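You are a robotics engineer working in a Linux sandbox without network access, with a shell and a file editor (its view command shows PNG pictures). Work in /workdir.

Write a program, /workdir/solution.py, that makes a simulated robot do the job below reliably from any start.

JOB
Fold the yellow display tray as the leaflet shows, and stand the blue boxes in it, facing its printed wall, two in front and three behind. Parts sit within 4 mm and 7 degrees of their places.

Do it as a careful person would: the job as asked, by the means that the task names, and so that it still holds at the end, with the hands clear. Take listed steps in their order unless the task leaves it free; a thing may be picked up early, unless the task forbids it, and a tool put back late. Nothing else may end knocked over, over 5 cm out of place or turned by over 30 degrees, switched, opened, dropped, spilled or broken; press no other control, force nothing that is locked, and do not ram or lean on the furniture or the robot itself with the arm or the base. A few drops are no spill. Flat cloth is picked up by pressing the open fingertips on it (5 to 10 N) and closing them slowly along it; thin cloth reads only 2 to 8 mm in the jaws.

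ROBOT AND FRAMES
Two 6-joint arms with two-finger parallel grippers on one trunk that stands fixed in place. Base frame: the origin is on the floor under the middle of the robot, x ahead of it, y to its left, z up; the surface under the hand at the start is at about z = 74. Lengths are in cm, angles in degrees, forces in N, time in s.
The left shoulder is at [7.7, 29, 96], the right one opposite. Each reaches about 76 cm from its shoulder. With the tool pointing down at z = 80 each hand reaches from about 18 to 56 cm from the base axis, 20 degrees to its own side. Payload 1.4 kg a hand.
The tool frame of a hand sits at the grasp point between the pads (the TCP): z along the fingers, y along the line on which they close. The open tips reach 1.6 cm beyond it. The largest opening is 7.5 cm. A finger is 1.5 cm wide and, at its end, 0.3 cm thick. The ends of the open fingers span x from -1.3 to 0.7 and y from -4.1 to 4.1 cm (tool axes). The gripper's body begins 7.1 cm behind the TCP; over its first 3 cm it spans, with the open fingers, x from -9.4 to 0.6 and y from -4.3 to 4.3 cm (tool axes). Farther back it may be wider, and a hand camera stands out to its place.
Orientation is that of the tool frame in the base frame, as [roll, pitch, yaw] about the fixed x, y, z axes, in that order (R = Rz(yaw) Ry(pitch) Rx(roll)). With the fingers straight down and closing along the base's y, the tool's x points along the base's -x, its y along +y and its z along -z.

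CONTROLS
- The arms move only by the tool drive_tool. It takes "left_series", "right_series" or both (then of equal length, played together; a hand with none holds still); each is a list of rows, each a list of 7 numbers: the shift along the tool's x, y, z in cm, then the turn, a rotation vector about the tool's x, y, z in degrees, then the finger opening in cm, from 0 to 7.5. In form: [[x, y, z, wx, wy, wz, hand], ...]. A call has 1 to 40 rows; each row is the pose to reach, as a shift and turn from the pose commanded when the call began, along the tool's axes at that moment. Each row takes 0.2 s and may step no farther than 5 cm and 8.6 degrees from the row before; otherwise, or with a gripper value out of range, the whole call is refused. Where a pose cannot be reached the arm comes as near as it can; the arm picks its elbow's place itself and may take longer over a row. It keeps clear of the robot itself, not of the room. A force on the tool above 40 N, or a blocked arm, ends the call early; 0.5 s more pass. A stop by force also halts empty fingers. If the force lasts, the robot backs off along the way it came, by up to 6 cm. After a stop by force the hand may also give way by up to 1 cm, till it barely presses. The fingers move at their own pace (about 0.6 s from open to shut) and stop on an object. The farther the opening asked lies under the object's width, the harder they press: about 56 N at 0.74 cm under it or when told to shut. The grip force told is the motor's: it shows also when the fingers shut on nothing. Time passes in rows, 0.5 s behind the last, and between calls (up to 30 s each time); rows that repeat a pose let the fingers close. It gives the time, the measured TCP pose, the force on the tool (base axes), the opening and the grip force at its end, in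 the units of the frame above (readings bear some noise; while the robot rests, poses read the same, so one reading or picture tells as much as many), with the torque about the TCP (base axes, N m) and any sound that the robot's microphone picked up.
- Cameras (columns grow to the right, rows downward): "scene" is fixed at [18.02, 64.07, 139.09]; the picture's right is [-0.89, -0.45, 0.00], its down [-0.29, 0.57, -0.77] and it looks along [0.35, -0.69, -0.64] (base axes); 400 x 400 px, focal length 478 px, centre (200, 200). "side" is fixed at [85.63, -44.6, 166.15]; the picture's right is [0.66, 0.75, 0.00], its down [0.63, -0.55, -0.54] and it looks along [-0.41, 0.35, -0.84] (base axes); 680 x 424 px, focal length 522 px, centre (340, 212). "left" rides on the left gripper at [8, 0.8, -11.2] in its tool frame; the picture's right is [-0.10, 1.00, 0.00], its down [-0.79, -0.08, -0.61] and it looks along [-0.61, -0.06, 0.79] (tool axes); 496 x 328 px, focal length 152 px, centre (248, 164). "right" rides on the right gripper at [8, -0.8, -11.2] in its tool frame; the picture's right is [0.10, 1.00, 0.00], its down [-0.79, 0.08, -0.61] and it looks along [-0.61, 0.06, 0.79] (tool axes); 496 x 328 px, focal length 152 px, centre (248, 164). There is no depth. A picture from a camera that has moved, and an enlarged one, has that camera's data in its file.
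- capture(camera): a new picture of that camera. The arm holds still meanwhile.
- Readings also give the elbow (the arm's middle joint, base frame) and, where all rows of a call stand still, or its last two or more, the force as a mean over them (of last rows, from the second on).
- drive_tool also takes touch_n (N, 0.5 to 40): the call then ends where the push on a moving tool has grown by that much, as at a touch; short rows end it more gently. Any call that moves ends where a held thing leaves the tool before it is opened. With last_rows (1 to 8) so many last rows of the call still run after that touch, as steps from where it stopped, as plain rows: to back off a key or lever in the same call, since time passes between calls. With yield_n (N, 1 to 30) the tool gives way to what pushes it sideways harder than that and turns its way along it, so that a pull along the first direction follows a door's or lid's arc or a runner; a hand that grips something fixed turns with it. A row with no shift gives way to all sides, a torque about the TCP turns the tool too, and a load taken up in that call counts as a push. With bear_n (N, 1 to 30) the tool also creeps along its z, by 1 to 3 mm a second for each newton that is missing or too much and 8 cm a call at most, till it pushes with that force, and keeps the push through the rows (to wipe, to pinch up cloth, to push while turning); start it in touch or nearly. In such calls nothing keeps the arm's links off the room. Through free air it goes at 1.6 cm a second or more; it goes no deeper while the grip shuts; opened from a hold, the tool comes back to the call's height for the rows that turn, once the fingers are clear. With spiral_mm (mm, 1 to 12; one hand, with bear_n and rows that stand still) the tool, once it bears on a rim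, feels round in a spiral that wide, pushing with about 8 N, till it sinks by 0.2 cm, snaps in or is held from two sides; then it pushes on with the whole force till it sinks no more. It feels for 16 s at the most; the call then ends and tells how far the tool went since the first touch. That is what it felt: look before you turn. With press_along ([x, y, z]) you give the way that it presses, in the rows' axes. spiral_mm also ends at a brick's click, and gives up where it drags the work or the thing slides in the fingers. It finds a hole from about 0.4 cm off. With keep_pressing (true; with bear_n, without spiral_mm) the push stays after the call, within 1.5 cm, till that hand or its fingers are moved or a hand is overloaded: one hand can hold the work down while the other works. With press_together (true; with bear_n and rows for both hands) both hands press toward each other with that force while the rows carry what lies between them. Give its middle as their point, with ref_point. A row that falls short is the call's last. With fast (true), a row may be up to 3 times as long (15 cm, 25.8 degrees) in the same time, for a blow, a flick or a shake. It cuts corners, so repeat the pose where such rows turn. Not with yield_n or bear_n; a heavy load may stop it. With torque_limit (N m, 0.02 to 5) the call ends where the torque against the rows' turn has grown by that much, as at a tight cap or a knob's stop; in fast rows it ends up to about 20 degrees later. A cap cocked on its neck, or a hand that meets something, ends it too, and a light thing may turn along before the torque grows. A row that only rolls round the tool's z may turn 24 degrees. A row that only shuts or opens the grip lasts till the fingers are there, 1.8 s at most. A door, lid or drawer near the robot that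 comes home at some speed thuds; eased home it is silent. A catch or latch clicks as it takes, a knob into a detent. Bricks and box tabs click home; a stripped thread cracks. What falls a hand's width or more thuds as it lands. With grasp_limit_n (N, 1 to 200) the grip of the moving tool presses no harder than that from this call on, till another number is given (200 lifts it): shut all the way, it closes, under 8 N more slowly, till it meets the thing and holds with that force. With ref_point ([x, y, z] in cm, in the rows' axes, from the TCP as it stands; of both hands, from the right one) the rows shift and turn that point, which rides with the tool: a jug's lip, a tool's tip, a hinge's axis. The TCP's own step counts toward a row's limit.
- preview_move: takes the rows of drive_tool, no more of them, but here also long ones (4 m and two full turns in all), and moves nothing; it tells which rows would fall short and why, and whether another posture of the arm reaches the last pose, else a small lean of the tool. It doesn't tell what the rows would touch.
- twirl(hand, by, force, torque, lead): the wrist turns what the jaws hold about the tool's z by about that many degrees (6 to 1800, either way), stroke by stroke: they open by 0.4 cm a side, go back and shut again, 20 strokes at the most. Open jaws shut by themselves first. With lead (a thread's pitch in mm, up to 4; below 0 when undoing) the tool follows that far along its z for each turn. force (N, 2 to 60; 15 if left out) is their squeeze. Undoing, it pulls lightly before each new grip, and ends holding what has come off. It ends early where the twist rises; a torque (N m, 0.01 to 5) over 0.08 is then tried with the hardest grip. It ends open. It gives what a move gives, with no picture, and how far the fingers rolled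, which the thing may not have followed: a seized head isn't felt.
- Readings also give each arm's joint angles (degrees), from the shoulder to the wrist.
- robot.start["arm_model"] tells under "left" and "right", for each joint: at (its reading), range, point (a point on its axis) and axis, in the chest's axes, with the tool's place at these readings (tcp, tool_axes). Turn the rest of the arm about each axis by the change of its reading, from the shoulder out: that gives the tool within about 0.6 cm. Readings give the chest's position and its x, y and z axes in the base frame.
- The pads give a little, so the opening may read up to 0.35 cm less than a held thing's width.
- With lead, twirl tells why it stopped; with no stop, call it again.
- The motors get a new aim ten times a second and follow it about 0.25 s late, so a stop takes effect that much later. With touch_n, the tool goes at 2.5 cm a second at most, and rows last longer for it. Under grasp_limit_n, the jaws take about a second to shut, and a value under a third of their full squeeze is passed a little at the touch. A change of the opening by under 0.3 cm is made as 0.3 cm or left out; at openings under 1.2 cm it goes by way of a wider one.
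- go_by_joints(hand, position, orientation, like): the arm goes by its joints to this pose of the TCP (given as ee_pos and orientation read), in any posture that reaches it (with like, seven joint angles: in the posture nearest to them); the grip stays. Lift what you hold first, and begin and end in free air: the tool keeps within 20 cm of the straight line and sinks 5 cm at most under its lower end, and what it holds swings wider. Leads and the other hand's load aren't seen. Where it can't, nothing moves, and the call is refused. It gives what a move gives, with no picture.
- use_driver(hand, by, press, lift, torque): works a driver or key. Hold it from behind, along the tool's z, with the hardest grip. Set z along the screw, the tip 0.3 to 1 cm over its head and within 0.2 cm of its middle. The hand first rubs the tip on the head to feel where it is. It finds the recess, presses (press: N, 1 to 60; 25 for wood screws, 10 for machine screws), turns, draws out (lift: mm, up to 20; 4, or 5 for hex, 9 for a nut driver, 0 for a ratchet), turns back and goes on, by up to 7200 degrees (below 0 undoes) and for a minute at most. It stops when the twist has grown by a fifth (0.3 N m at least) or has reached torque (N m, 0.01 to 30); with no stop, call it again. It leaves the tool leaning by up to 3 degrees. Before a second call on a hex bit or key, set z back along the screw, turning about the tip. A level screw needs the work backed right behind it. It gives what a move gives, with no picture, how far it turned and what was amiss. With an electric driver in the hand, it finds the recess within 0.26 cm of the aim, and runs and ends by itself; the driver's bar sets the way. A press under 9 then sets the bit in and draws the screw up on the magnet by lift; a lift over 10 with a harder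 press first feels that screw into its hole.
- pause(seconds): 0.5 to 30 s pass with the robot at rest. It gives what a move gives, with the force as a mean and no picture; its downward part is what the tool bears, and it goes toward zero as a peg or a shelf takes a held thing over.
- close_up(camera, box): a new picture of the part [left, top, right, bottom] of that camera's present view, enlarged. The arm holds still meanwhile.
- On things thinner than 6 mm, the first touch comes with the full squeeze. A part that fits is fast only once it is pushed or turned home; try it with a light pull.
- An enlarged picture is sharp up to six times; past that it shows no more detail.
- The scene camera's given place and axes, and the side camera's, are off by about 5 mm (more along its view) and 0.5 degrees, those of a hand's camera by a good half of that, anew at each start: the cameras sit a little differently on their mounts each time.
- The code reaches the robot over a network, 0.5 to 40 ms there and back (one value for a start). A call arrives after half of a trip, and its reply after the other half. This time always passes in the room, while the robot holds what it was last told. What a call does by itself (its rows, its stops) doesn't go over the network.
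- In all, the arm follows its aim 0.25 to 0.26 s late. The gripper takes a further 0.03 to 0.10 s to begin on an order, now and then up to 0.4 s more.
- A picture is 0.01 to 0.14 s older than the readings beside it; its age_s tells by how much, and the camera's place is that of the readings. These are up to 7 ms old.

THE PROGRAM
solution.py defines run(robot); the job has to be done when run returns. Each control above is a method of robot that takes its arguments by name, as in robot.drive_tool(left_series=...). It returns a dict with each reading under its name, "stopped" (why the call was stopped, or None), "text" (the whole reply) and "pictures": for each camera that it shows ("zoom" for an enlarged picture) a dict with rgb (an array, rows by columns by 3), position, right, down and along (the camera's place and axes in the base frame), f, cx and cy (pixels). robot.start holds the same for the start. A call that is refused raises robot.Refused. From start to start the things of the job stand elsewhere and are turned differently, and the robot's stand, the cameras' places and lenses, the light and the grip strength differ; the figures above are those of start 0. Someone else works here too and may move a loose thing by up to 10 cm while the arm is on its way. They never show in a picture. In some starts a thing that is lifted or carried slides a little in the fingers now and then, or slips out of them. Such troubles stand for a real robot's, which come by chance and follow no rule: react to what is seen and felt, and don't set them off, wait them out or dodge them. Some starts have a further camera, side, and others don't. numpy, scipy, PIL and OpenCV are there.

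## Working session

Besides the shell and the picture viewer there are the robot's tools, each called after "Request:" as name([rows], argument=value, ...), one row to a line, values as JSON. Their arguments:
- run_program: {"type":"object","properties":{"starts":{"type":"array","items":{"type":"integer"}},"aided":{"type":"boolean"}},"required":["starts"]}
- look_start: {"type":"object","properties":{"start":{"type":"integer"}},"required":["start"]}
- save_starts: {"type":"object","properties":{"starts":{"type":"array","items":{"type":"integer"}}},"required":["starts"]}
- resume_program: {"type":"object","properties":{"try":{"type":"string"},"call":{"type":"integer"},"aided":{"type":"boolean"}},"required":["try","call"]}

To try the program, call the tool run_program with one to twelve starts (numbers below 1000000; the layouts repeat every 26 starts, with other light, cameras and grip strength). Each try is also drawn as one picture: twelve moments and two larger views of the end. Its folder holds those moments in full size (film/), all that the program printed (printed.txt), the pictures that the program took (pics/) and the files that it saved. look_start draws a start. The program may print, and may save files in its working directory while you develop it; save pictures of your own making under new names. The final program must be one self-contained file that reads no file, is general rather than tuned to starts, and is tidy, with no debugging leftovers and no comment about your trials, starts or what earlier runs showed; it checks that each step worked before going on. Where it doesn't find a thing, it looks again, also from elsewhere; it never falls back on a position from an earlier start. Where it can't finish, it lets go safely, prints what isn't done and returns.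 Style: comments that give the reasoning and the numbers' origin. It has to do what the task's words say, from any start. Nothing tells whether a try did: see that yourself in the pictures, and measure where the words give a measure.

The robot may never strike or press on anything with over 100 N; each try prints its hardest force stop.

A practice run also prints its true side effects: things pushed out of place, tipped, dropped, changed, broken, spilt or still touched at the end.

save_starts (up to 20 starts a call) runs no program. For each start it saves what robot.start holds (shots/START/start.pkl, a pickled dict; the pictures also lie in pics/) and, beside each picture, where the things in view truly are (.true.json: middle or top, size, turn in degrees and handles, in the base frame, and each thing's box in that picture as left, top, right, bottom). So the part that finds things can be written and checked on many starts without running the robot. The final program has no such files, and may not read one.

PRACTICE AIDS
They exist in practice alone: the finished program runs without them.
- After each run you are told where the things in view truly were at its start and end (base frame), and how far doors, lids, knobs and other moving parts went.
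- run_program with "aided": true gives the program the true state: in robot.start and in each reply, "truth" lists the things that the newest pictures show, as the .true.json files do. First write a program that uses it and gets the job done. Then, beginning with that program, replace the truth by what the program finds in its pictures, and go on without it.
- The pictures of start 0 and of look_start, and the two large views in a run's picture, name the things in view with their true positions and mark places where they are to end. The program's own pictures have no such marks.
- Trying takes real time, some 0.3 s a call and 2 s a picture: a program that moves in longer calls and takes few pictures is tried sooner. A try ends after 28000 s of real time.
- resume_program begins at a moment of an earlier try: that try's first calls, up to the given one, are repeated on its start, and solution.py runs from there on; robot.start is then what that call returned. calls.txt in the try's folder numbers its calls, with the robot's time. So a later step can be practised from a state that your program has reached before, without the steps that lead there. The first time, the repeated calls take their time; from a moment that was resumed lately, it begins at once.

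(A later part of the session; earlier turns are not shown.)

```bash
cd /workdir; cat prog/p1.py
```

```text
"""Fold the yellow display tray as the leaflet shows and stand the five blue boxes in it.

The arms first calibrate themselves on the flat blank, whose outline is known. They set the
boxes aside, slide the blank to where both wrists can roll over it, and follow the leaflet:
long walls, ears, end walls, inner walls till the tabs click, three boxes behind, two in front.
Each step begins with a fresh look, is checked by sight, touch or sound, and is done again
where it fell short.

Units are cm, degrees and N. In the tray's own frame X runs along its length to the robot's
right, Y away from the robot and Z up from the table; sx and sy (+1 or -1) name its sides.
"""
import contextlib
import copy
import itertools
import re
from collections import namedtuple

import cv2
import numpy as np
from scipy.optimize import least_squares
from scipy.spatial.distance import cdist
from scipy.spatial.transform import Rotation

X, Y, Z = np.eye(3)
SIDES = (1, -1)
TABLE_Z = 74.0
# From the poses that the robot refuses: x and z of the front edge of the beam that bears the arms,
# and the radius of a shoulder.
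STAND, SHOULDER = (15.7, 86.0), 6.5

# The blank, measured in rectified pictures.
CARD = 0.25                      # thickness
WALL_Y, WALL = 6.9, 5.37         # a long wall's crease, and its height
EAR_X = 11.0                     # an ear's crease
END_X = (11.3, 16.65, 17.35)     # the creases of an end: outer wall, its top, inner wall
END_TIP = 22.5                   # the inner wall's free edge
RIM = WALL + CARD                # the closed tray's height

BOX = np.array([5.4, 3.6, 8.2])
# The leaflet's view from above, in its order: the row at the back, then the one in front.
PLACES = [(6.65, 3.05), (0, 3.05), (-6.65, 3.05), (3.33, -3.05), (-3.33, -3.05)]


class Trouble(Exception):
    """A step did not go as planned."""


# ---------------------------------------------------------------- geometry

def rot(axis, angle):
    x, y, z = np.asarray(axis, float) / np.linalg.norm(axis)
    k, t = np.array([[0, -z, y], [z, 0, -x], [-y, x, 0]]), np.radians(angle)
    return np.eye(3) + np.sin(t) * k + (1 - np.cos(t)) * k @ k


def from_rotvec(vector):
    return Rotation.from_rotvec(vector, degrees=True).as_matrix()


def rotvec(R):
    return Rotation.from_matrix(R).as_rotvec(degrees=True)


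def sin(angle):
    return np.sin(np.radians(angle))


def cos(angle):
    return np.cos(np.radians(angle))


def wrap(angle, period=360.0):
    return (angle + period / 2) % period - period / 2


def turn_between(axis, a, b):
    """The turn about a unit axis that takes a toward b."""
    return np.degrees(np.arctan2(np.linalg.det([axis, a, b]), a @ b - (a @ axis) * (b @ axis)))


def facing(heading, tilt=0.0, roll=0.0):
    """Tool axes with the fingers down and the jaws across the heading. The camera looks along
    the heading; tilt swings the tips that way, and roll swings them to its left."""
    return rot(Z, heading) @ rot(X, roll) @ rot(Y, -tilt) @ np.diag([-1.0, 1.0, -1.0])


# ---------------------------------------------------------------- the arms

TIP = np.array([0.1, 0.0, 1.6])  # the point between the fingers' ends, from the TCP


class Pose(namedtuple("Pose", "p R gap load", defaults=(0.0, np.zeros(6)))):
    """Where the fingertips are to be, the opening, and the force and moment (N cm) that they
    are to exert there."""

    def raised(self, by):
        return self._replace(p=self.p + by * Z)

    def toward(self, other, t):
        return Pose(self.p + t * (other.p - self.p),
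                    from_rotvec(t * rotvec(other.R @ self.R.T)) @ self.R,
                    other.gap, self.load + t * (other.load - self.load))


class Chain:
    """An arm's kinematics up to the fingertips, from robot.start["arm_model"]."""

    JOINTS = [0, 1, 3, 4, 5, 6]  # the model's third joint is fixed

    def __init__(self, model, chest):
        self.q0 = np.array(model["at"])[self.JOINTS]
        self.limits = np.array(model["range"])[self.JOINTS]
        self.limits[2, 0] = 26  # the elbow is straight at 14 degrees; this keeps 3 mm of slack
        self.points = np.array(model["point"])[self.JOINTS] + chest
        self.axes = np.array(model["axis"])[self.JOINTS]
        self.axes /= np.linalg.norm(self.axes, axis=1)[:, None]
        self.R = Rotation.from_matrix(np.array(model["tool_axes"]).T).as_matrix()
        self.tip = np.array(model["tcp"]) + chest + self.R @ TIP

    def forward(self, q):
        """The tips' place, the tool's axes, and a point on and the direction of each joint."""
        R, t, points, axes = np.eye(3), np.zeros(3), [], []
        turns = from_rotvec(self.axes * (q - self.q0)[:, None])
        for point, axis, turn in zip(self.points, self.axes, turns):
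            points.append(R @ point + t)
            axes.append(R @ axis)
            t = t + R @ (point - turn @ point)
            R = R @ turn
        return R @ self.tip + t, R @ self.R, np.array(points), np.array(axes)

    def estimate(self, p, R):
        """Joint angles in closed form: joints two to four are parallel, the last two cross."""
        a, c, n = self.axes, self.points, self.axes[1]
        D = R @ self.R.T
        wrist0 = c[5] + a[5] * (a[5] @ (c[4] - c[5]))
        wrist = p + D @ (wrist0 - self.tip) - c[0]
        d0 = turn_between(a[0], wrist0 - c[0], wrist)
        D, wrist = rot(a[0], -d0) @ D, c[0] + rot(a[0], -d0) @ wrist
        now = turn_between(a[4], n, a[5])
        d4 = np.sign(now) * np.degrees(np.arccos(np.clip(n @ D @ a[5], -1, 1))) - now
        pitch = turn_between(n, rot(a[4], d4) @ a[5], D @ a[5])
        d5 = turn_between(a[5], a[4], rot(a[4], -d4) @ rot(n, -pitch) @ D @ a[4])
        upper, fore = c[2] - c[1], c[3] - c[2]
        span = wrist - rot(n, pitch) @ (wrist0 - c[3]) - c[1]
        bent = (span @ span - upper @ upper - fore @ fore) / (
            2 * np.linalg.norm(upper) * np.linalg.norm(fore))
        now = turn_between(n, upper, fore)
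        d2 = np.sign(now) * np.degrees(np.arccos(np.clip(bent, -1, 1))) - now
        d1 = turn_between(n, upper + rot(n, d2) @ fore, span)
        d3 = pitch - d1 - d2
        return wrap(self.q0 + [d0, d1, d2 * np.sign(n @ a[2]), d3 * np.sign(n @ a[3]), d4, d5])

    def inverse(self, p, R):
        """Joint angles, and the degrees left to the nearest stop (below 0: out of reach)."""
        q = self.estimate(p, R)
        for _ in range(6):
            p1, R1, points, axes = self.forward(q)
            miss = np.r_[p - p1, 20 * np.radians(rotvec(R @ R1.T))]  # 20 cm: the hand's length
            if not 0.01 < np.linalg.norm(miss) < 2:
                break
            J = np.vstack([np.cross(axes, p1 - points).T, 20 * axes.T])
            q = q + np.degrees(np.linalg.solve(J.T @ J + np.eye(6), J.T @ miss))
        room = min((q - self.limits[:, 0]).min(), (self.limits[:, 1] - q).min())
        return q, room if np.linalg.norm(miss) < 0.1 else -1.0


def hand_balls(pose):
    """Balls (x, y, z, radius) that cover the fingers, the gripper and its camera."""
    finger = [(0.1, 1.1, 0.5), (-0.2, 0, 0.7), (-0.5, -1.5, 1), (-0.6, -3.3, 1.2),
              (-2.2, -3.6, 1), (-0.9, -5.5, 1.5), (-3.5, -5.7, 1.5), (-6, -6.6, 1.2)]
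    balls = [(x, s * (pose.gap + r) / 2, z, r) for s in SIDES for x, z, r in finger]
    balls += [(x, y, -8.6, 1.9) for x in (-7.9, -5.5, -3.2, -0.9) for y in (-2.9, 0, 2.9)]
    balls += [(-4.3, 0, z, 3.2) for z in (-12, -14.5, -17)] + [(-8.3, 0, -11.3, 2.2)]
    balls += [(x, 0, -12.3, 1) for x in (0, 2, 4, 6)] + [(8.3, 0, -11.7, 2)]
    balls = np.array(balls)
    return np.c_[(balls[:, :3] - TIP) @ pose.R.T + pose.p, balls[:, 3]]


def clearance(a, b):
    """The least distance between two sets of balls."""
    apart = np.linalg.norm(a[:, None, :3] - b[None, :, :3], axis=2)
    return (apart - a[:, None, 3] - b[None, :, 3]).min()


class Arm:
    """One arm: what it reads, how that differs from the truth, and what it was last told."""

    # Measured on the arms, joint by joint: how far friction leaves the reading behind the
    # command, and play the link behind the reading (degrees); the sag under the hand's weight
    # that the reading misses (degrees a cm of lever); and the stiffness (N cm a radian).
    FRICTION = np.array([0.2, 0.7, 0.6, 0.5, 0.35, 0.35])
    PLAY = np.array([0.165, 0.03, 0, 0.035, 0.083, 0])
    SAG = np.array([0, 0.022, 0, 0.056, 0.085, 0])
    STIFFNESS = np.array([8000.0, 8000, 8000, 1000, 1000, 1000])
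    MIDDLE = np.array([45.0, 0.0, TABLE_Z])  # the stand's lean is reckoned about this point

    def __init__(self, name, start):
        self.name = name
        self.sx = 1 if name == "right" else -1
        self.chain = Chain(start["arm_model"][name], np.array(start["chest position"]))
        # Joint offsets (6), the stand's shift and lean (3 + 3), the camera's on its mount (3 + 3).
        self.errors = np.zeros(18)
        self.sense = np.zeros(6)  # the way that each joint last moved
        self.trim = np.zeros(6)   # what Body.settle added to the command, till the next travel
        self.rests = 5            # how many rests the belief in the robot's own command is worth
        self.wall = -np.inf       # y of the room's wall at the table's right end, once it is seen
        self.read(start)
        self.restart(self.reading._replace(gap=float(np.clip(self.width, 0, 7.5))))

    def read(self, reply):
        R = Rotation.from_euler("xyz", reply[self.name + "_orientation"], degrees=True).as_matrix()
        self.width = reply[self.name + "_grip_width"]
        self.reading = Pose(np.array(reply[self.name + "_ee_pos"]) + R @ TIP, R, self.width)
        q = np.array(reply[self.name + "_joint angles"])[Chain.JOINTS]
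        self.rounding = self.reading.p - self.chain.forward(q)[0]
        self.q = q - self.PLAY * self.sense

    def restart(self, sent):
        """Go on from where the arm is, after a call that ended at this commanded pose."""
        self.sent, self.aim, self.aim_q = sent, self.now._replace(gap=sent.gap), self.q
        self.trim *= 0

    def recheck(self):
        """Rows count from the robot's own command, which is known only roughly after a stop.
        The mean of the misses at rest in free air tells by how much it is off."""
        self.rests = min(self.rests + 1, 10)
        p, R = self.chain.forward(self.aim_q + self.PLAY * self.sense)[:2]
        shown = Pose(self.sent.p + self.reading.p - p, self.reading.R @ R.T @ self.sent.R, self.sent.gap)
        self.sent = self.sent.toward(shown, 1 / self.rests)

    def sag(self, q):
        p, R, points, axes = self.chain.forward(q)
        weight_at = p + R @ [-3.5, 0, -15]
        return self.SAG * (np.cross(Z, weight_at - points) * axes).sum(1)

    def pose_at(self, q, rounding=0.0):
        """Where the fingertips truly are at these joint readings."""
        q = q + self.errors[:6]
        p, R = self.chain.forward(q + self.sag(q))[:2]
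        lean = from_rotvec(self.errors[9:12])
        return Pose(self.MIDDLE + lean @ (p - self.MIDDLE) + self.errors[6:9] + rounding, lean @ R)

    @property
    def now(self):
        return self.pose_at(self.q, self.rounding)._replace(gap=self.width)

    @property
    def holds_box(self):
        return self.width > self.sent.gap + 3

    def solve(self, pose):
        """The joint readings for a true pose, and their room as Chain.inverse gives it."""
        back = from_rotvec(self.errors[9:12]).T
        p = self.MIDDLE + back @ (pose.p - self.errors[6:9] - self.MIDDLE)
        q, room = self.chain.inverse(p, back @ pose.R)
        q = q - self.sag(q) - self.errors[:6]
        limits = self.chain.limits
        return q, min(room, (q - limits[:, 0]).min(), (limits[:, 1] - q).min())

    def reaches(self, *poses, room=4.0):
        return all(self.solve(pose)[1] >= room and self.leeway(pose) > 2.0 for pose in poses)

    def leeway(self, pose):
        """The hand's distance from the robot's beam, from its own shoulder and from the wall."""
        balls = hand_balls(pose)
        return (np.min([np.linalg.norm(np.maximum(balls[:, ::2] - STAND, 0), axis=1),
                        np.linalg.norm(balls[:, :2] - self.chain.points[0, :2], axis=1) - SHOULDER,
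                        balls[:, 1] - self.wall], 0) - balls[:, 3]).min()

    def command(self, q, pose):
        """What to tell the soft joints so that they get to q and exert the pose's load."""
        self.sense = np.clip(self.sense + (q - self.aim_q) / 0.1, -1, 1)
        self.aim, self.aim_q = pose, q
        p, _, points, axes = self.chain.forward(q + self.errors[:6])
        torques = np.cross(axes, p - points) @ pose.load[:3] + axes @ pose.load[3:]
        lead = (self.FRICTION + self.PLAY) * self.sense + np.degrees(torques / self.STIFFNESS)
        return Pose(*self.chain.forward(q + lead + self.trim)[:2], pose.gap)

    def balls(self, q, gap):
        """Balls that cover the hand, the wrist, the forearm and the upper arm."""
        _, _, c, axes = self.chain.forward(q + self.errors[:6])
        c = c + self.errors[6:9]
        links = [[*(c[4] + 1.5 * np.sign(axes[4] @ (c[4] - c[3])) * axes[4]), 3.7],
                 [*(c[3] + c[4]) / 2, 3.5]]
        links += [[*(c[3] + t * (c[2] - c[3])), 4.2] for t in np.linspace(0, 1, 8)]
        links += [[*(c[1] + t * (c[2] - c[1])), 4.8] for t in np.linspace(0, 1, 7)]
        return np.vstack([hand_balls(self.pose_at(q)._replace(gap=gap)), links])


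class Body:
    """Both arms, moved in true coordinates."""

    def __init__(self, robot):
        self.robot = robot
        self.arms = {1: Arm("right", robot.start), -1: Arm("left", robot.start)}
        self.heard = ""

    def take(self, reply):
        for arm in self.arms.values():
            if arm.name + "_ee_pos" in reply:
                arm.read(reply)
        self.heard += str(reply.get("heard") or "")
        return reply

    def move(self, paths, step=1.0, turn=5.0, grip=None):
        """Lead each arm of paths through its poses, by at most step cm, turn degrees and
        2 N a row. Nothing moves unless all of it is in reach and the arms stay apart."""
        arms = list(paths)
        rows = [[arm.aim for arm in arms]]
        for goals in zip(*paths.values()):
            pairs = list(zip(rows[-1], goals))
            count = max(max(np.linalg.norm(b.p - a.p) / step,
                            np.linalg.norm(rotvec(b.R @ a.R.T)) / turn,
                            np.linalg.norm((b.load - a.load) / [2, 2, 2, 30, 30, 30]))
                        for a, b in pairs)
            count = max(1, int(np.ceil(count - 1e-6)))
            rows += [[a.toward(b, k / count) for a, b in pairs] for k in range(1, count + 1)]
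        balls = {arm: arm.balls(arm.aim_q, arm.aim.gap) for arm in self.arms.values()}
        plan, least = [], min(0.3, clearance(*balls.values()) - 0.3)
        for row in rows[1:]:
            solved = [arm.solve(pose) for arm, pose in zip(arms, row)]
            if min(room for _, room in solved) < 0:
                raise Trouble("a pose is out of reach")
            plan.append([(arm, q, pose) for arm, (q, _), pose in zip(arms, solved, row)])
            balls.update({arm: arm.balls(q, pose.gap) for arm, q, pose in plan[-1]})
            if clearance(*balls.values()) < least:
                raise Trouble("the arms would meet")
        self.send(arms, [[arm.command(q, pose) for arm, q, pose in row] for row in plan], grip)

    def send(self, arms, rows, grip):
        """Play commanded poses, cut to drive_tool's limits of 5 cm, 8.6 degrees and 40 rows."""
        while rows:
            fine = [[arm.sent for arm in arms]]
            for row in rows:
                pairs = list(zip(fine[-1], row))
                count = 1 + int(max(max(np.linalg.norm(b.p - a.p) / 4.6,
                                        np.linalg.norm(rotvec(b.R @ a.R.T)) / 8.4)
                                    for a, b in pairs))
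                fine += [[a.toward(b, k / count) for a, b in pairs] for k in range(1, count + 1)]
            rows = fine[1:]
            # A call's turn stays below half a circle, where a rotation vector would flip.
            batch = list(itertools.takewhile(
                lambda row: all(np.linalg.norm(rotvec(arm.sent.R.T @ pose.R)) < 150
                                for arm, pose in zip(arms, row)), rows[:40]))
            call = {} if grip is None else {"grasp_limit_n": grip}
            with_box = any(arm.holds_box for arm in arms)
            idle = {arm: arm.reading for arm in self.arms.values() if arm not in arms}
            for arm, poses in zip(arms, zip(*batch)):
                p0, R0 = arm.sent[:2]
                call[arm.name + "_series"] = [
                    [float(v) for v in (*(R0.T @ (p - R @ TIP - p0) + TIP), *rotvec(R0.T @ R), gap)]
                    for p, R, gap, _ in poses]
                arm.sent = poses[-1]
            reply = self.take(self.robot.drive_tool(**call))
            why, short = reply.get("stopped"), re.search(r"out of reach.*?row (\d+)", reply["text"])
            if not (why or short):
                rows = rows[len(batch):]
                continue
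            if not why:  # back off a little, or the robot would refuse the next move too
                *done, last = batch[:int(short[1])]
                for arm, pose in zip(arms, last):
                    arm.sent, arm.rests = pose, 0
                self.send(arms, done[:-5:-1], None)
                for arm in arms:
                    arm.restart(arm.sent)
                raise Trouble("the robot fell short of a pose")
            # A stop makes both hands' poses at that moment their commanded ones.
            held = [arm.sent for arm in idle]
            arms = arms + list(idle)
            for arm in arms:
                arm.sent, arm.rests = idle.get(arm, arm.reading)._replace(gap=arm.sent.gap), 1
            # Two stops do no harm: card that slides in the jaws, and, once, the resting hand's
            # pinning force with the joints' friction on top. Go on from that row, pinning again.
            pinning = any(arm.aim.load.any() and f"{arm.name} hand): the force" in why for arm in idle)
            if with_box or not (pinning or "left the tool" in why):
                for arm in arms:
                    arm.restart(arm.sent)
                raise Trouble(why)
            rows = [row + held for row in rows[int(re.search(r"row (\d+)", why)[1]) - 1:]]

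    def settle(self, arm, within, lever=np.zeros(3)):
        """Friction leaves the hand some millimetres off its aim, and from rest the joints move
        only in jumps. But the same approach ends the same way. So back off upward and come again,
        trimmed by the miss, till the tips, or a point at this lever from them, are within so many cm."""
        aim = arm.aim
        run_up = arm.solve(aim.raised(1.2))[0] - arm.aim_q
        run_up = np.where(np.abs(run_up) > 0.4, run_up, np.copysign(0.4, -arm.sense))
        start = arm.pose_at(arm.aim_q + run_up)._replace(gap=aim.gap, load=aim.load)
        for gain in (0.8, 0.9, 0.7, 0.5, 0.5):
            now = arm.now
            if not within < np.abs(aim.p - now.p + (aim.R - now.R) @ lever).max() < 1.2:
                return
            arm.trim += gain * (arm.aim_q - arm.solve(now)[0])
            self.move({arm: [start, start, aim, aim]})

    def travel(self, goals, step=4.0):
        """Take empty hands through the air by the joints, so that no wrist winds past its stop,
        and never below the straight way's height. The last rows let the arm come to rest."""
        ends = {arm: arm.solve(goal) for arm, goal in goals.items()}
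        if min(room for _, room in ends.values()) < 0:
            raise Trouble("a pose is out of reach")
        count = 1 + int(max(max(np.abs(q - arm.aim_q).max() / 7,
                                np.linalg.norm(goals[arm].p - arm.aim.p) / (0.85 * step))
                            for arm, (q, _) in ends.items()))
        paths = {arm: [] for arm in goals}
        for arm, goal in goals.items():
            for t in np.arange(1, count) / count:
                pose = arm.pose_at(arm.aim_q + t * (ends[arm][0] - arm.aim_q))._replace(gap=goal.gap)
                level = pose.raised(max(0, arm.aim.toward(goal, t).p[2] - pose.p[2]))
                paths[arm].append(level if arm.reaches(level, room=0) else pose)
            paths[arm] += [goal] * 3
            arm.trim *= 0
        self.move(paths, step, 8.0, grip=40)
        for arm in goals:
            arm.recheck()

    def look(self, arm):
        picture = self.take(self.robot.capture(camera=arm.name))["pictures"][arm.name]
        return View(picture, self, arm)
```

```bash
cd /workdir; cat prog/p4.py
```

```text
# ---------------------------------------------------------------- folding

def finger_at(point, R, side, gap, force=(0, 0, 0), moment=(0, 0, 0), width=None, edge=0.0):
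    """The pose that puts one finger's end at a point and loads it there: the finger that lies
    toward side. width is the jaws' true opening where card holds them apart."""
    width = gap if width is None else width
    lever = np.sign(R[:, 1] @ side) * width / 2 * R[:, 1] + edge * R[:, 0]
    return Pose(point - lever, R, gap, np.r_[force, np.cross(lever, force) + moment])


def end_way(*points):
    """Poses of the finger nearer the tray's middle, from (distance beyond the end's crease, height,
    roll, opening, force outward, force upward). 0.2 cm more allow for the finger's thickness."""
    return [finger_at(np.array([END_X[0] + out + 0.2, 0, up]), facing(90, 5, roll), -X, gap,
                      (push_out, 0, push_up))
            for out, up, roll, gap, push_out, push_up in points]


class Folder:
    """The folding moves, all written for the right hand in the tray's frame and mirrored.

    A crease springs back to about 0.6 * (its largest angle - 15), so whatever has to stand by
    itself is folded to 150 degrees or more first."""

    ACROSS = facing(90, 6)   # jaws along the tray; the slight tilt sets the pads' corners down
    ALONG = facing(180, 6)   # jaws across the tray
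    CORNER = 0.45            # from the middle of a finger's end to that corner

    # Ways round an end wall, for end_way. Against the bent flap's edge, which rides up the finger,
    # then up and in along an arc so wide that the finger never drags toward the creases, and back:
    LIFT = [(12.5, 2.5, 35, 0, 0, 0), (12.5, 0.7, 35, 0, 0, 0), (9.3, 0.8, 38, 0, -0.5, 0),
            (7.2, 1.3, 38, 0, -2, 0.5), (6.5, 2.6, 38, 0, -1.5, 1.5), (6.4, 5, 38, 0, -1.5, 1.5),
            (5, 7, 38, 0, -1.5, 1), (2.6, 8.3, 38, 0, -1.5, 0), (-0.5, 8.7, 38, 0, -1.5, 0),
            (3.6, 7.6, 38, 0, 0, 0), (5.2, 6.2, 38, 4.6, 0, 0), (4.3, 5.5, 38, 4.6, 0, 0)]
    RAISE = [(2.4, 6.7, 38, 4.6, -1, 0), (1.1, 7, 38, 4.6, -1, 0), (0.2, 7.1, 38, 4.6, -1.5, 0)]
    # The uncreased top is stiffer than the inner wall's crease. It gives first to a finger that
    # starts close by and slides away from it:
    BREAK = [(-1, 7.1, 38, 4.6, -2, -1), (-2.3, 6.4, 35, 4.6, -2, -2)]
    # It then rolls the inner wall down, while the other finger comes to back the outer wall:
    ROLL = [(-2.8, 5.6, 30, 4.6, -1.5, -2), (-3.2, 4.2, 18, 4.4, -1, -3), (-3.2, 2.2, 0, 3.7, 0, -2)]
    # An end that is curled already is raised by the other finger, and held so for the roll:
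    AGAIN = [(1.5, 8.2, 38, 7.4, 0, 0), (-2, 8.1, 38, 7.4, 0, 0), (-4, 8.2, 38, 7.4, -1.5, 1),
             (-5.4, 7.9, 38, 6.8, -3, 0), (-3.4, 6.5, 40, 4.2, -3, 0), (-2.9, 5.2, 35, 3.4, -3, -2),
             (-3.2, 3.9, 18, 3.5, -2.5, -3), (-3.2, 2.2, 0, 3.5, 0, -2)]
    # The jaws shut low down and rise meanwhile, which keeps the tabs from jamming on the floor:
    SQUEEZE = ([(-2.4, 1.4, 0, 2.8, 0, -1)] * 2 + [(-1.9, 1.6, 2, 2.2, 0, 0)] * 2
               + [(-1.4, 1.9, 4, 1.6, 0, 0.5)] * 2 + [(-0.85, 2.3, 2, 0.9, 0, 1)] * 2
               + [(-0.55, 2.5, 0, 0.3, 0, 0)] * 4)
    # If they jam all the same, a roll of the shut jaws lifts the inner wall against the outer one:
    UNJAM = [(-1, 2.6, 12, 0.3, 0, 1)] * 4 + [(-0.55, 2.5, 0, 0.3, 0, 0)] * 3

    def __init__(self, bench, porter):
        self.bench, self.porter, self.body, self.arms = bench, porter, bench.body, bench.arms
        self.jammed = False  # whether a long wall was last found too low to be gathered
        self.wrung = {sy: 0 for sy in SIDES}

    @property
    def tray(self):
        return self.bench.tray

    def move(self, sx, poses, **how):
        self.body.move({self.arms[sx]: [self.tray.pose(sx, pose) for pose in poses]}, **how)

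    def travel(self, sx, pose):
        """Go up from wherever the hand is, across above everything, and down to a pose."""
        arm, goal = self.arms[sx], self.tray.pose(sx, pose)
        if arm.aim.p[2] < TABLE_Z + 6.5:
            self.bench.rise(arm)
        self.body.travel({arm: goal.raised(max(0, OVER_BOXES - goal.p[2]))})
        if goal.p[2] < OVER_BOXES:
            self.body.move({arm: [goal]}, step=2.0)

    def reaches(self, sx, pose, room=5.0):
        return self.arms[sx].reaches(self.tray.pose(sx, pose), room=room)

    def lag(self, sx):
        """Where the fingertips are, from where they were sent, in the mirrored tray's frame."""
        arm = self.arms[sx]
        return (arm.now.p - arm.aim.p) @ self.tray.R * [sx, 1, 1]

    def finger(self, sx, side, edge=0.0):
        """Where the end of the finger that lies toward side is, in the mirrored tray's frame."""
        hand = self.arms[sx].now
        return max((self.tray.local(hand.p + hand.R @ [edge, s * hand.gap / 2, 0]) * [sx, 1, 1]
                    for s in SIDES), key=lambda end: end @ side)

    def look(self, sx, *change):
        """Look at the tray, and at whether a box has been put in the way. A panel's angle shows
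        only from beyond its edge, so the camera goes out over both corners of one end."""
        arm, bench, views = self.arms[sx], self.bench, []
        if arm.aim.p[2] < TABLE_Z + 6.5:
            bench.rise(arm)
        corners = [Pose(np.array([17.0, -1.5, 14.2]), facing(130, 22)),
                   Pose(np.array([15.2, 14.3, 14.3]), facing(175, 22, -15))]
        frame = self.tray if self.at_home(2) else Tray(HOME)
        for pose in sorted((frame.pose(sx, corner) for corner in corners),
                           key=lambda pose: -np.trace(pose.R.T @ arm.aim.R)):
            self.body.travel({arm: pose})
            views.append(self.body.look(arm))
        bench.see_tray(views, *change)
        if find_boxes(views, self.elbow_room(), self.tray, bench.boxes, 1):
            bench.count_boxes()

    def elbow_room(self):
        return footprint([self.tray.point(part) for part in ELBOW_ROOM])

    def at_home(self, slack=1.0):
        return (np.abs(self.tray.state[:3] - HOME) < slack * np.array([1.2, 2.0, 3.0])).all()

    def make_room(self):
        """See that the tray is at home, with no box in the hands' way."""
        for attempt in range(6):
            if self.at_home(1 if 0 < attempt < 3 else 2):
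                self.porter.clear(self.elbow_room())
                return
            self.slide_home()
        raise Trouble("the tray would not slide")

    def slide_home(self):
        """Both hands press on the card and draw it along: the pads grip it better than it grips
        the table. To turn it they have to be far apart, on the end walls where those lie flat."""
        start = self.tray.state
        stages = [Tray(np.r_[start[:3] + t * (HOME - start[:3]), start[3:]])
                  for t in np.linspace(0, 1, 9)]
        swept = footprint([part for stage in stages for part in stage.parts()])
        self.porter.clear(distance_map(swept) < 1.5)
        nears = (-4, -1, 2) if start[Tray.WALLS[-1]] < 5 else (-1, 2)
        paths = {}
        for sx, arm in self.arms.items():
            out = 14.0 if start[Tray.ENDS[sx][0]] < 10 else 7.0
            ways = ([stage.pose(sx, Pose(np.array([out, near, 0.3]), facing(90, tilt, 10)))
                     for stage, tilt in zip(stages, np.linspace(first, 5, 9))]
                    for near in nears for first in (5, 15, 25, 35, 45, -5, -15))
            way = next((way for way in ways if arm.reaches(way[0].raised(11), *way)), None)
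            if not way:
                raise Trouble("the tray is out of reach")
            run = way[-1].p - way[0].p
            drag = np.r_[3 * run / max(np.linalg.norm(run), 0.7) - 8 * Z, 0, 0, 0]
            paths[arm] = ([way[0].raised(11), way[0].raised(1.5), way[0],
                           way[0]._replace(load=drag * [0, 0, 1, 0, 0, 0])]
                          + [pose._replace(load=drag) for pose in way[1:]] + [way[-1]] * 2)
        low = [arm for arm in paths if arm.aim.p[2] < OVER_BOXES - 1]
        if low:
            self.bench.rise(*low)
        self.body.travel({arm: path[0] for arm, path in paths.items()})
        self.body.move({arm: path[1:2] for arm, path in paths.items()}, step=2.0)
        self.body.move({arm: path[2:] for arm, path in paths.items()}, step=0.7)
        self.bench.rise(*paths)
        self.look(1)

    def hold(self, sx, x, y, push=20, lean=15):
        """Pin the card to the table with shut fingers, unless they do so already."""
        arm = self.arms[sx]
        pose = Pose(np.array([x, y, 0.3]), facing(90, 5, lean))
        if arm.aim.load[2] < -10 and np.linalg.norm(arm.aim.p - self.tray.pose(sx, pose).p) < 1:
            return
        self.travel(sx, pose.raised(1.5))
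        self.move(sx, [pose, pose._replace(load=np.r_[-push * Z, 0, 0, 0])], step=0.7)

    def pinch_up(self, sx, crease, out, R, length, angle, roll, stiffness, grip=12):
        """Lift a panel that lies too low to get a finger under. One finger pins the card just
        inside the crease, the other is drawn against the panel's edge, and the hand rolls about
        the first. stiffness (N cm a radian) is the moment that the roll is given. Returns whether
        the panel stayed between the jaws."""
        arm, axis = self.arms[sx], np.cross(out, Z)
        pin, span = crease - 0.9 * out, length * cos(angle) + 0.9
        gap = min(7.4, span + 0.8)
        heel = 4.0 if angle < 4 else 0.0  # N on the outer finger, lest it ride over the edge

        def at(point, turn, gap, force=(0, 0, 0), moment=0.0, width=None):
            return finger_at(point, rot(axis, turn) @ R, -out, gap, force, moment * axis, width,
                             self.CORNER)

        def pinned():
            return self.finger(sx, -out, self.CORNER) * [1, 1, 0] + CARD * Z

        down = -(20 + heel) * Z
        self.travel(sx, at(pin + 1.5 * Z, -2, gap))
        self.move(sx, [at(pin, -2, gap), at(pin, -2, gap, down, -heel * gap)], step=0.8)
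        self.move(sx, [at(pin, -2, 0.0, down, -heel * span, span)] * 6, grip=grip)
        width = arm.width
        if width < span - 1.0:  # the finger missed the edge
            roll = 0
        else:
            while not self.reaches(sx, at(pin, roll, 0.0, width=width), 6) and roll > 10:
                roll -= 1
            self.move(sx, [at(pin, r, 0.0, (-3 * out - 20 * Z) * np.interp(angle + r, [30, 60], [1, 0.7]),
                              stiffness * np.radians(min(r + 2, 0.4 * (angle + r) + 7)), width)
                           for r in np.linspace(0, roll, 8)], turn=4.0)
        # Opening while rolling back, still pinning, lets the panel go without shoving the tray.
        width, pin = arm.width, pinned()
        gaps = np.linspace(width, min(7.4, max(width + 2.5, span - 0.5)), 6)
        self.move(sx, [at(pin, r, g, -8 * Z) for r, g in zip(np.linspace(roll, roll / 2, 6), gaps)][1:],
                  turn=7.0)
        pin = pinned()
        self.move(sx, [at(pin, roll / 2, gaps[-1]), at(pin + Z, roll / 2, gaps[-1]),
                       at(pin + 7 * Z, 0, gaps[-1])], step=2.0)
        return roll > 0 and width > 3.8

    def flap_height(self, sx):
        """How high the underside of an end flap's free edge is."""
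        return self.tray.end_parts(sx)[2][4:, 2].min()

    def bend_flap(self, sx):
        """Crease an end flap while the blank is flat, so that a finger can get under it later.
        Bent much past 55 degrees, its crease would grow too soft to break the top's."""
        inner = Tray.ENDS[sx][2]
        angle = max(0, self.tray.state[inner])
        crease = np.array([16.9, 0, CARD])
        held = self.pinch_up(sx, crease, X, self.ACROSS, 5.6, angle, 52 - 1.2 * angle, 35)
        self.look(sx, [inner], 22 if held else max(angle, 7))

    def raise_wall(self, sy):
        """Take a long wall one stage further, with the right hand while the left one holds."""
        wall = Tray.WALLS[sy]
        angle = max(0, self.tray.state[wall])
        # The fingers are wedges that widen away from the robot: the back wall must pass them.
        self.hold(-1, 8.3, -2.5 if sy > 0 else 1)
        if angle < 26 or self.jammed and angle < 45:
            self.jammed = False
            # Pressed down, the tips creep toward the robot, which is away from the back crease.
            crease = np.array([7, sy * WALL_Y + 0.5 * (sy > 0), CARD])
            roll, grip = (28, 15) if angle < 6 else (52, 12)  # an uncreased wall is stiffer
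            self.pinch_up(1, crease, sy * Y, self.ALONG, WALL, angle, roll, 55, grip)
            self.look(1, [wall], angle + 13)
        elif angle < 62 - 3 * self.wrung[sy]:  # a fingertip on a lower wall would slew the tray
            self.wring_wall(sy, angle)
            self.look(1, [wall], angle if self.jammed else 65)
        else:
            self.press_wall_over(sy, angle)
            ears = [Tray.EARS[sx, sy] for sx in SIDES]  # the end flaps push them out
            self.look(1, [wall] + ears, (88, -30, -30))

    def wring_wall(self, sy, angle):
        """Gather a half-raised wall upright between the jaws and roll it on, up to 140 degrees."""
        arm, out, crease = self.arms[1], sy * Y, np.array([7, sy * WALL_Y, CARD / 2])
        axis = np.cross(out, Z)
        gap, rise = min(7.4, WALL * cos(angle) + 2), 0.4 * WALL * (1 - sin(angle))

        def at(inside, up, roll, gap, push=0.0):
            return finger_at(crease - inside * out + (up + CARD / 2) * Z, rot(axis, roll) @ self.ALONG,
                             -out, gap, -push * Z, edge=self.CORNER)

        def astride(roll, height, share=1.0, gap=0.6):
            moment = share * 55 * np.radians(0.4 * (roll + 88) + 7) * axis
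            return finger_at(crease + height * rot(axis, roll) @ Z, rot(axis, roll) @ self.ALONG,
                             -out, gap, moment=moment, width=0, edge=self.CORNER)

        # The wall's edge sticks to the pad and lifts the hand, which must not hold it down.
        self.travel(1, at(0.9, 2, 0, gap))
        self.move(1, [at(0.9, 0, 0, gap), at(0.9, 0, 0, gap, 12)]
                  + [at(0.5, *stage) for stage in zip(
                      np.linspace(0, rise, 8), (4, 8, 10, 10, 10, 8, 6, 4),
                      np.linspace(gap - 1.5, 0.6, 8), (12, 10, 8, 6, 4, 2, 0, 0))]
                  + [at(0.5, rise, 4, 0.6)] * 2)
        self.jammed = arm.width > 1.5
        if self.jammed:
            self.move(1, [at(0.9, rise, 0, gap)] * 4 + [at(0.9, 7, 0, gap)])
            return
        self.wrung[sy] += 1
        height = np.clip(self.tray.local(arm.now.p)[2] - 0.5, 1.3, 2.5)
        roll = next((r for r in range(55, 20, -1) if self.reaches(1, astride(r, height))), 20)
        self.move(1, [astride(r, height) for r in np.linspace(4, roll, 9)], turn=6.0)
        self.move(1, [astride(roll + t * (-8 - roll), height, 1 - t) for t in np.linspace(0, 1, 9)]
                  + [astride(-8, height, 0, 2.5)] * 2 + [astride(-8, 7, 0, 2.5)], step=2.0, turn=8.0)

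    def press_wall_over(self, sy, angle):
        """Push a standing wall on to 150 degrees with a fingertip, so that it comes back upright.
        From 137 degrees on its ears bear on the end flaps, which takes some 20 N more."""
        out, crease, radius = sy * Y, np.array([6, sy * WALL_Y, CARD / 2]), 4.4
        last, lead = 150 if angle < 78 else 153, np.zeros(3)

        def at(turn, moment=0.0, shift=np.zeros(3)):
            along, push = out * cos(turn) + Z * sin(turn), Z * cos(turn) - out * sin(turn)
            force = moment / radius * (push - 0.3 * along)  # the downward part holds the tray
            return finger_at(crease + radius * along - CARD / 2 * push + shift, self.ALONG, out, 3.2,
                             force, edge=self.CORNER)

        self.travel(1, at(angle - 17, 0, 3 * Z))
        self.move(1, [at(angle - 17)])
        for turn in (95, 110, 122, 134, 142, 146, last):
            moment = 55 * np.radians(min(turn - angle, 0.4 * turn + 7))
            self.move(1, [at(turn, moment * np.interp(turn, [134, 148], [0.6, 1.6]), lead)])
            lead = lead - 0.7 * out * (out @ (self.lag(1) + lead))  # keeps the tip on its arc
        self.move(1, [at(turn, 0.67 * max(0, turn - 83)) for turn in np.linspace(last, 75, 8)[1:]]
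                  + [at(75, 0, 4 * Z)], step=1.5)

    def turn_ear(self, sx, sy):
        """Take an ear by its end from above and swing it to 162 degrees."""
        arm, ear = self.arms[sx], Tray.EARS[sx, sy]
        radius, height = (5.2, 2.4) if sy < 0 else (5.4, 2.7)
        crease = np.array([EAR_X, sy * WALL_Y, CARD / 2 + height])

        def at(turn, gap=0.0, bent=0.0, hand_turn=None):
            hand_turn = turn if hand_turn is None else hand_turn
            load = np.r_[0, 0, -1.0 * (gap == 0 and turn > 40), 0, 0, -sy * 8 * np.radians(bent)]
            return Pose(crease + radius * rot(Z, -sy * turn) @ X,
                        facing(90 + sy * (90 - hand_turn)), gap, load)

        # The swinging gripper overhangs the tray's middle, so the other hand holds far out.
        self.hold(-sx, 14.0 if self.tray.state[Tray.ENDS[-sx][0]] < 15 else 7.8, -0.6)
        angle = self.tray.state[ear]
        # One finger goes down behind the ear and sweeps it to where the wrist can turn.
        behind = crease + 4.8 * rot(Z, -sy * max(angle - 32, -58)) @ X
        for first in np.arange(max(0, angle), 88, 2):
            wide = finger_at(behind, at(first).R, sy * Y, 6.5)
            if self.reaches(sx, wide, 3):
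                break
        self.travel(sx, wide.raised(4))
        self.move(sx, [wide, at(max(angle, first - 10), 3, hand_turn=first)] + [at(first)] * 9, grip=15)
        # Once it is over the card, an ear hardly shows. If it is lost, the next try starts farther in.
        expected = 84
        for stage in (np.linspace(max(first, 15), 90, 6), (105, 120, 140, 162)):
            self.move(sx, [at(turn, bent=0.4 * turn + 9) for turn in stage])
            if not 0.1 < arm.width < 0.8:
                expected = min(first + 35, 65)
                break
        self.move(sx, [at(turn, bent=max(0, turn - 80)) for turn in np.linspace(stage[-1], 85, 7)]
                  + [at(83, 2.5)] * 3 + [at(83, 2.5).raised(6)])
        self.look(sx, [ear], expected)

    def break_top(self, sx):
        """Raise an end and crease its top. That works from 6.3 to 7.6 cm over the lowest crease,
        so the finger is steered to the middle of that span as it comes in."""
        crease, radius, lead = np.array([END_X[0], 0, CARD / 2]), 6.95, 0.0
        self.travel(sx, *end_way(self.LIFT[0]))
        self.move(sx, end_way(*self.LIFT))
        for pose in end_way(*self.RAISE):
            aim = pose.p + lead * (pose.p - crease) / radius
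            self.move(sx, [pose._replace(p=aim)])
            lead -= 0.7 * (np.linalg.norm((self.finger(sx, -X) - crease)[::2]) - radius)
        self.move(sx, [pose.raised(lead) for pose in end_way(*self.BREAK)])

    def roll_in(self, sx):
        """Raise an end, roll its inner wall over the ears and squeeze it against the outer one."""
        arm = self.arms[sx]
        if self.tray.state[Tray.ENDS[sx][1:]].sum() < 55:
            self.break_top(sx)
            self.move(sx, end_way(*self.ROLL))
        else:
            self.travel(sx, *end_way(self.AGAIN[0]))
            self.move(sx, end_way(*self.AGAIN))
        self.move(sx, end_way(*self.SQUEEZE))
        if arm.width > 1.2:
            self.move(sx, end_way(*self.UNJAM))
        caught = 0.6 < arm.width < 1.3  # three layers of card and the play between them
        if caught:
            self.lever_home(sx)
        self.body.move({arm: [arm.now._replace(gap=arm.aim.gap)] * 2})  # unload before letting go
        height = self.tray.local(arm.now.p)[2]
        self.move(sx, end_way(*[(-2, height, 0, 3.5, 0, 0)] * 2, (-2, 12, 0, 3.5, 0, 0)))
        self.look(sx, Tray.ENDS[sx], (90, 75, 105) if caught else (50, 50, 55))

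    def lever_home(self, sx):
        """Pinch the doubled wall just under its top and roll the hand inward. The outer finger
        rocks on the wall's edge, so the inner one drives the inner wall down into its slots."""
        depth, thick, grip = 1.2, 0.9, 28

        def at(roll, gap=0.0, push=0.0, up=0.0):
            tip = np.array([END_X[0] - 0.8, 0, WALL - depth - thick * sin(roll) + up])
            return finger_at(tip, facing(90, 5, -roll), -X, gap, -push * Z, -grip * depth * bool(roll) * Y,
                             gap or thick + depth * sin(roll))

        self.move(sx, [at(0, 1.6, up=-1.6)] * 2 + [at(0, 1.6)] * 2)
        self.move(sx, [at(0, 1.6, up=-self.lag(sx)[2])])
        self.move(sx, [at(0)] * 5, grip=grip)
        # Easing off in between lets tabs that bear on the floor slip on to their slots.
        for roll, push in ((5, 10), (10, 15), (15, 18), (20, 18), (25, 18), (20, 0), (25, 18)):
            self.move(sx, [at(roll, push=push)], turn=3.0)
            if self.clicks() >= 2:
                break

    def close_end(self, sx):
        """Raise an end wall, roll its inner wall over the ears and press the tabs home."""
        end, ears = Tray.ENDS[sx], [Tray.EARS[sx, sy] for sy in SIDES]
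        for sy in SIDES:
            if self.tray.state[Tray.EARS[sx, sy]] < 70 and self.tray.state[end[0]] < 15:
                self.turn_ear(sx, sy)
        self.hold(-sx, 5.9, -0.6, 14, 21)
        if self.tray.state[end[0]] < 80:
            self.roll_in(sx)
        if self.tray.state[end[0]] < 15:  # ears that stand out over it wedge an end wall down
            self.tray.state[ears] = np.minimum(self.tray.state[ears], 65)
        elif self.tray.state[end[0]] >= 80:
            if self.press_home(sx):
                held = end + ears + list(Tray.WALLS.values()) * int(self.tray.locked.any())
                self.tray.state[held], self.tray.locked[held] = 89.2, True  # the walls lean a little
            self.look(sx)

    def press_home(self, sx):
        """Press on an end wall's top, a little harder each time, to seat its tabs. The fingers'
        ends lie across the wall, which is the way that they slip off least."""
        arm = self.arms[sx]
        top = Pose(np.array([END_X[0] - 0.35, 0, 5.5]), facing(180), 1.5)
        self.travel(sx, top.raised(4))
        self.move(sx, [top.raised(0.8)])
        lead = np.zeros(3)
        for push in (4, 9, 14, 18, 21, 24, 27, 29):
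            lead = (lead - 0.7 * (self.lag(sx) + lead)) * [1, 1, 0]
            self.move(sx, [top._replace(p=top.p + lead, load=np.r_[-push * Z, 0, 0, 0])], step=0.4)
            if self.lag(sx)[2] < -0.8 or push >= 24 and self.clicks() >= 2:
                break
        self.bench.rise(arm)
        return self.clicks() >= 2

    def clicks(self):
        """The tabs that have clicked since the last end was locked; an end has two."""
        locked = sum(self.tray.locked[Tray.ENDS[sx][0]] for sx in SIDES)
        return self.body.heard.count("click") - 2 * locked
```

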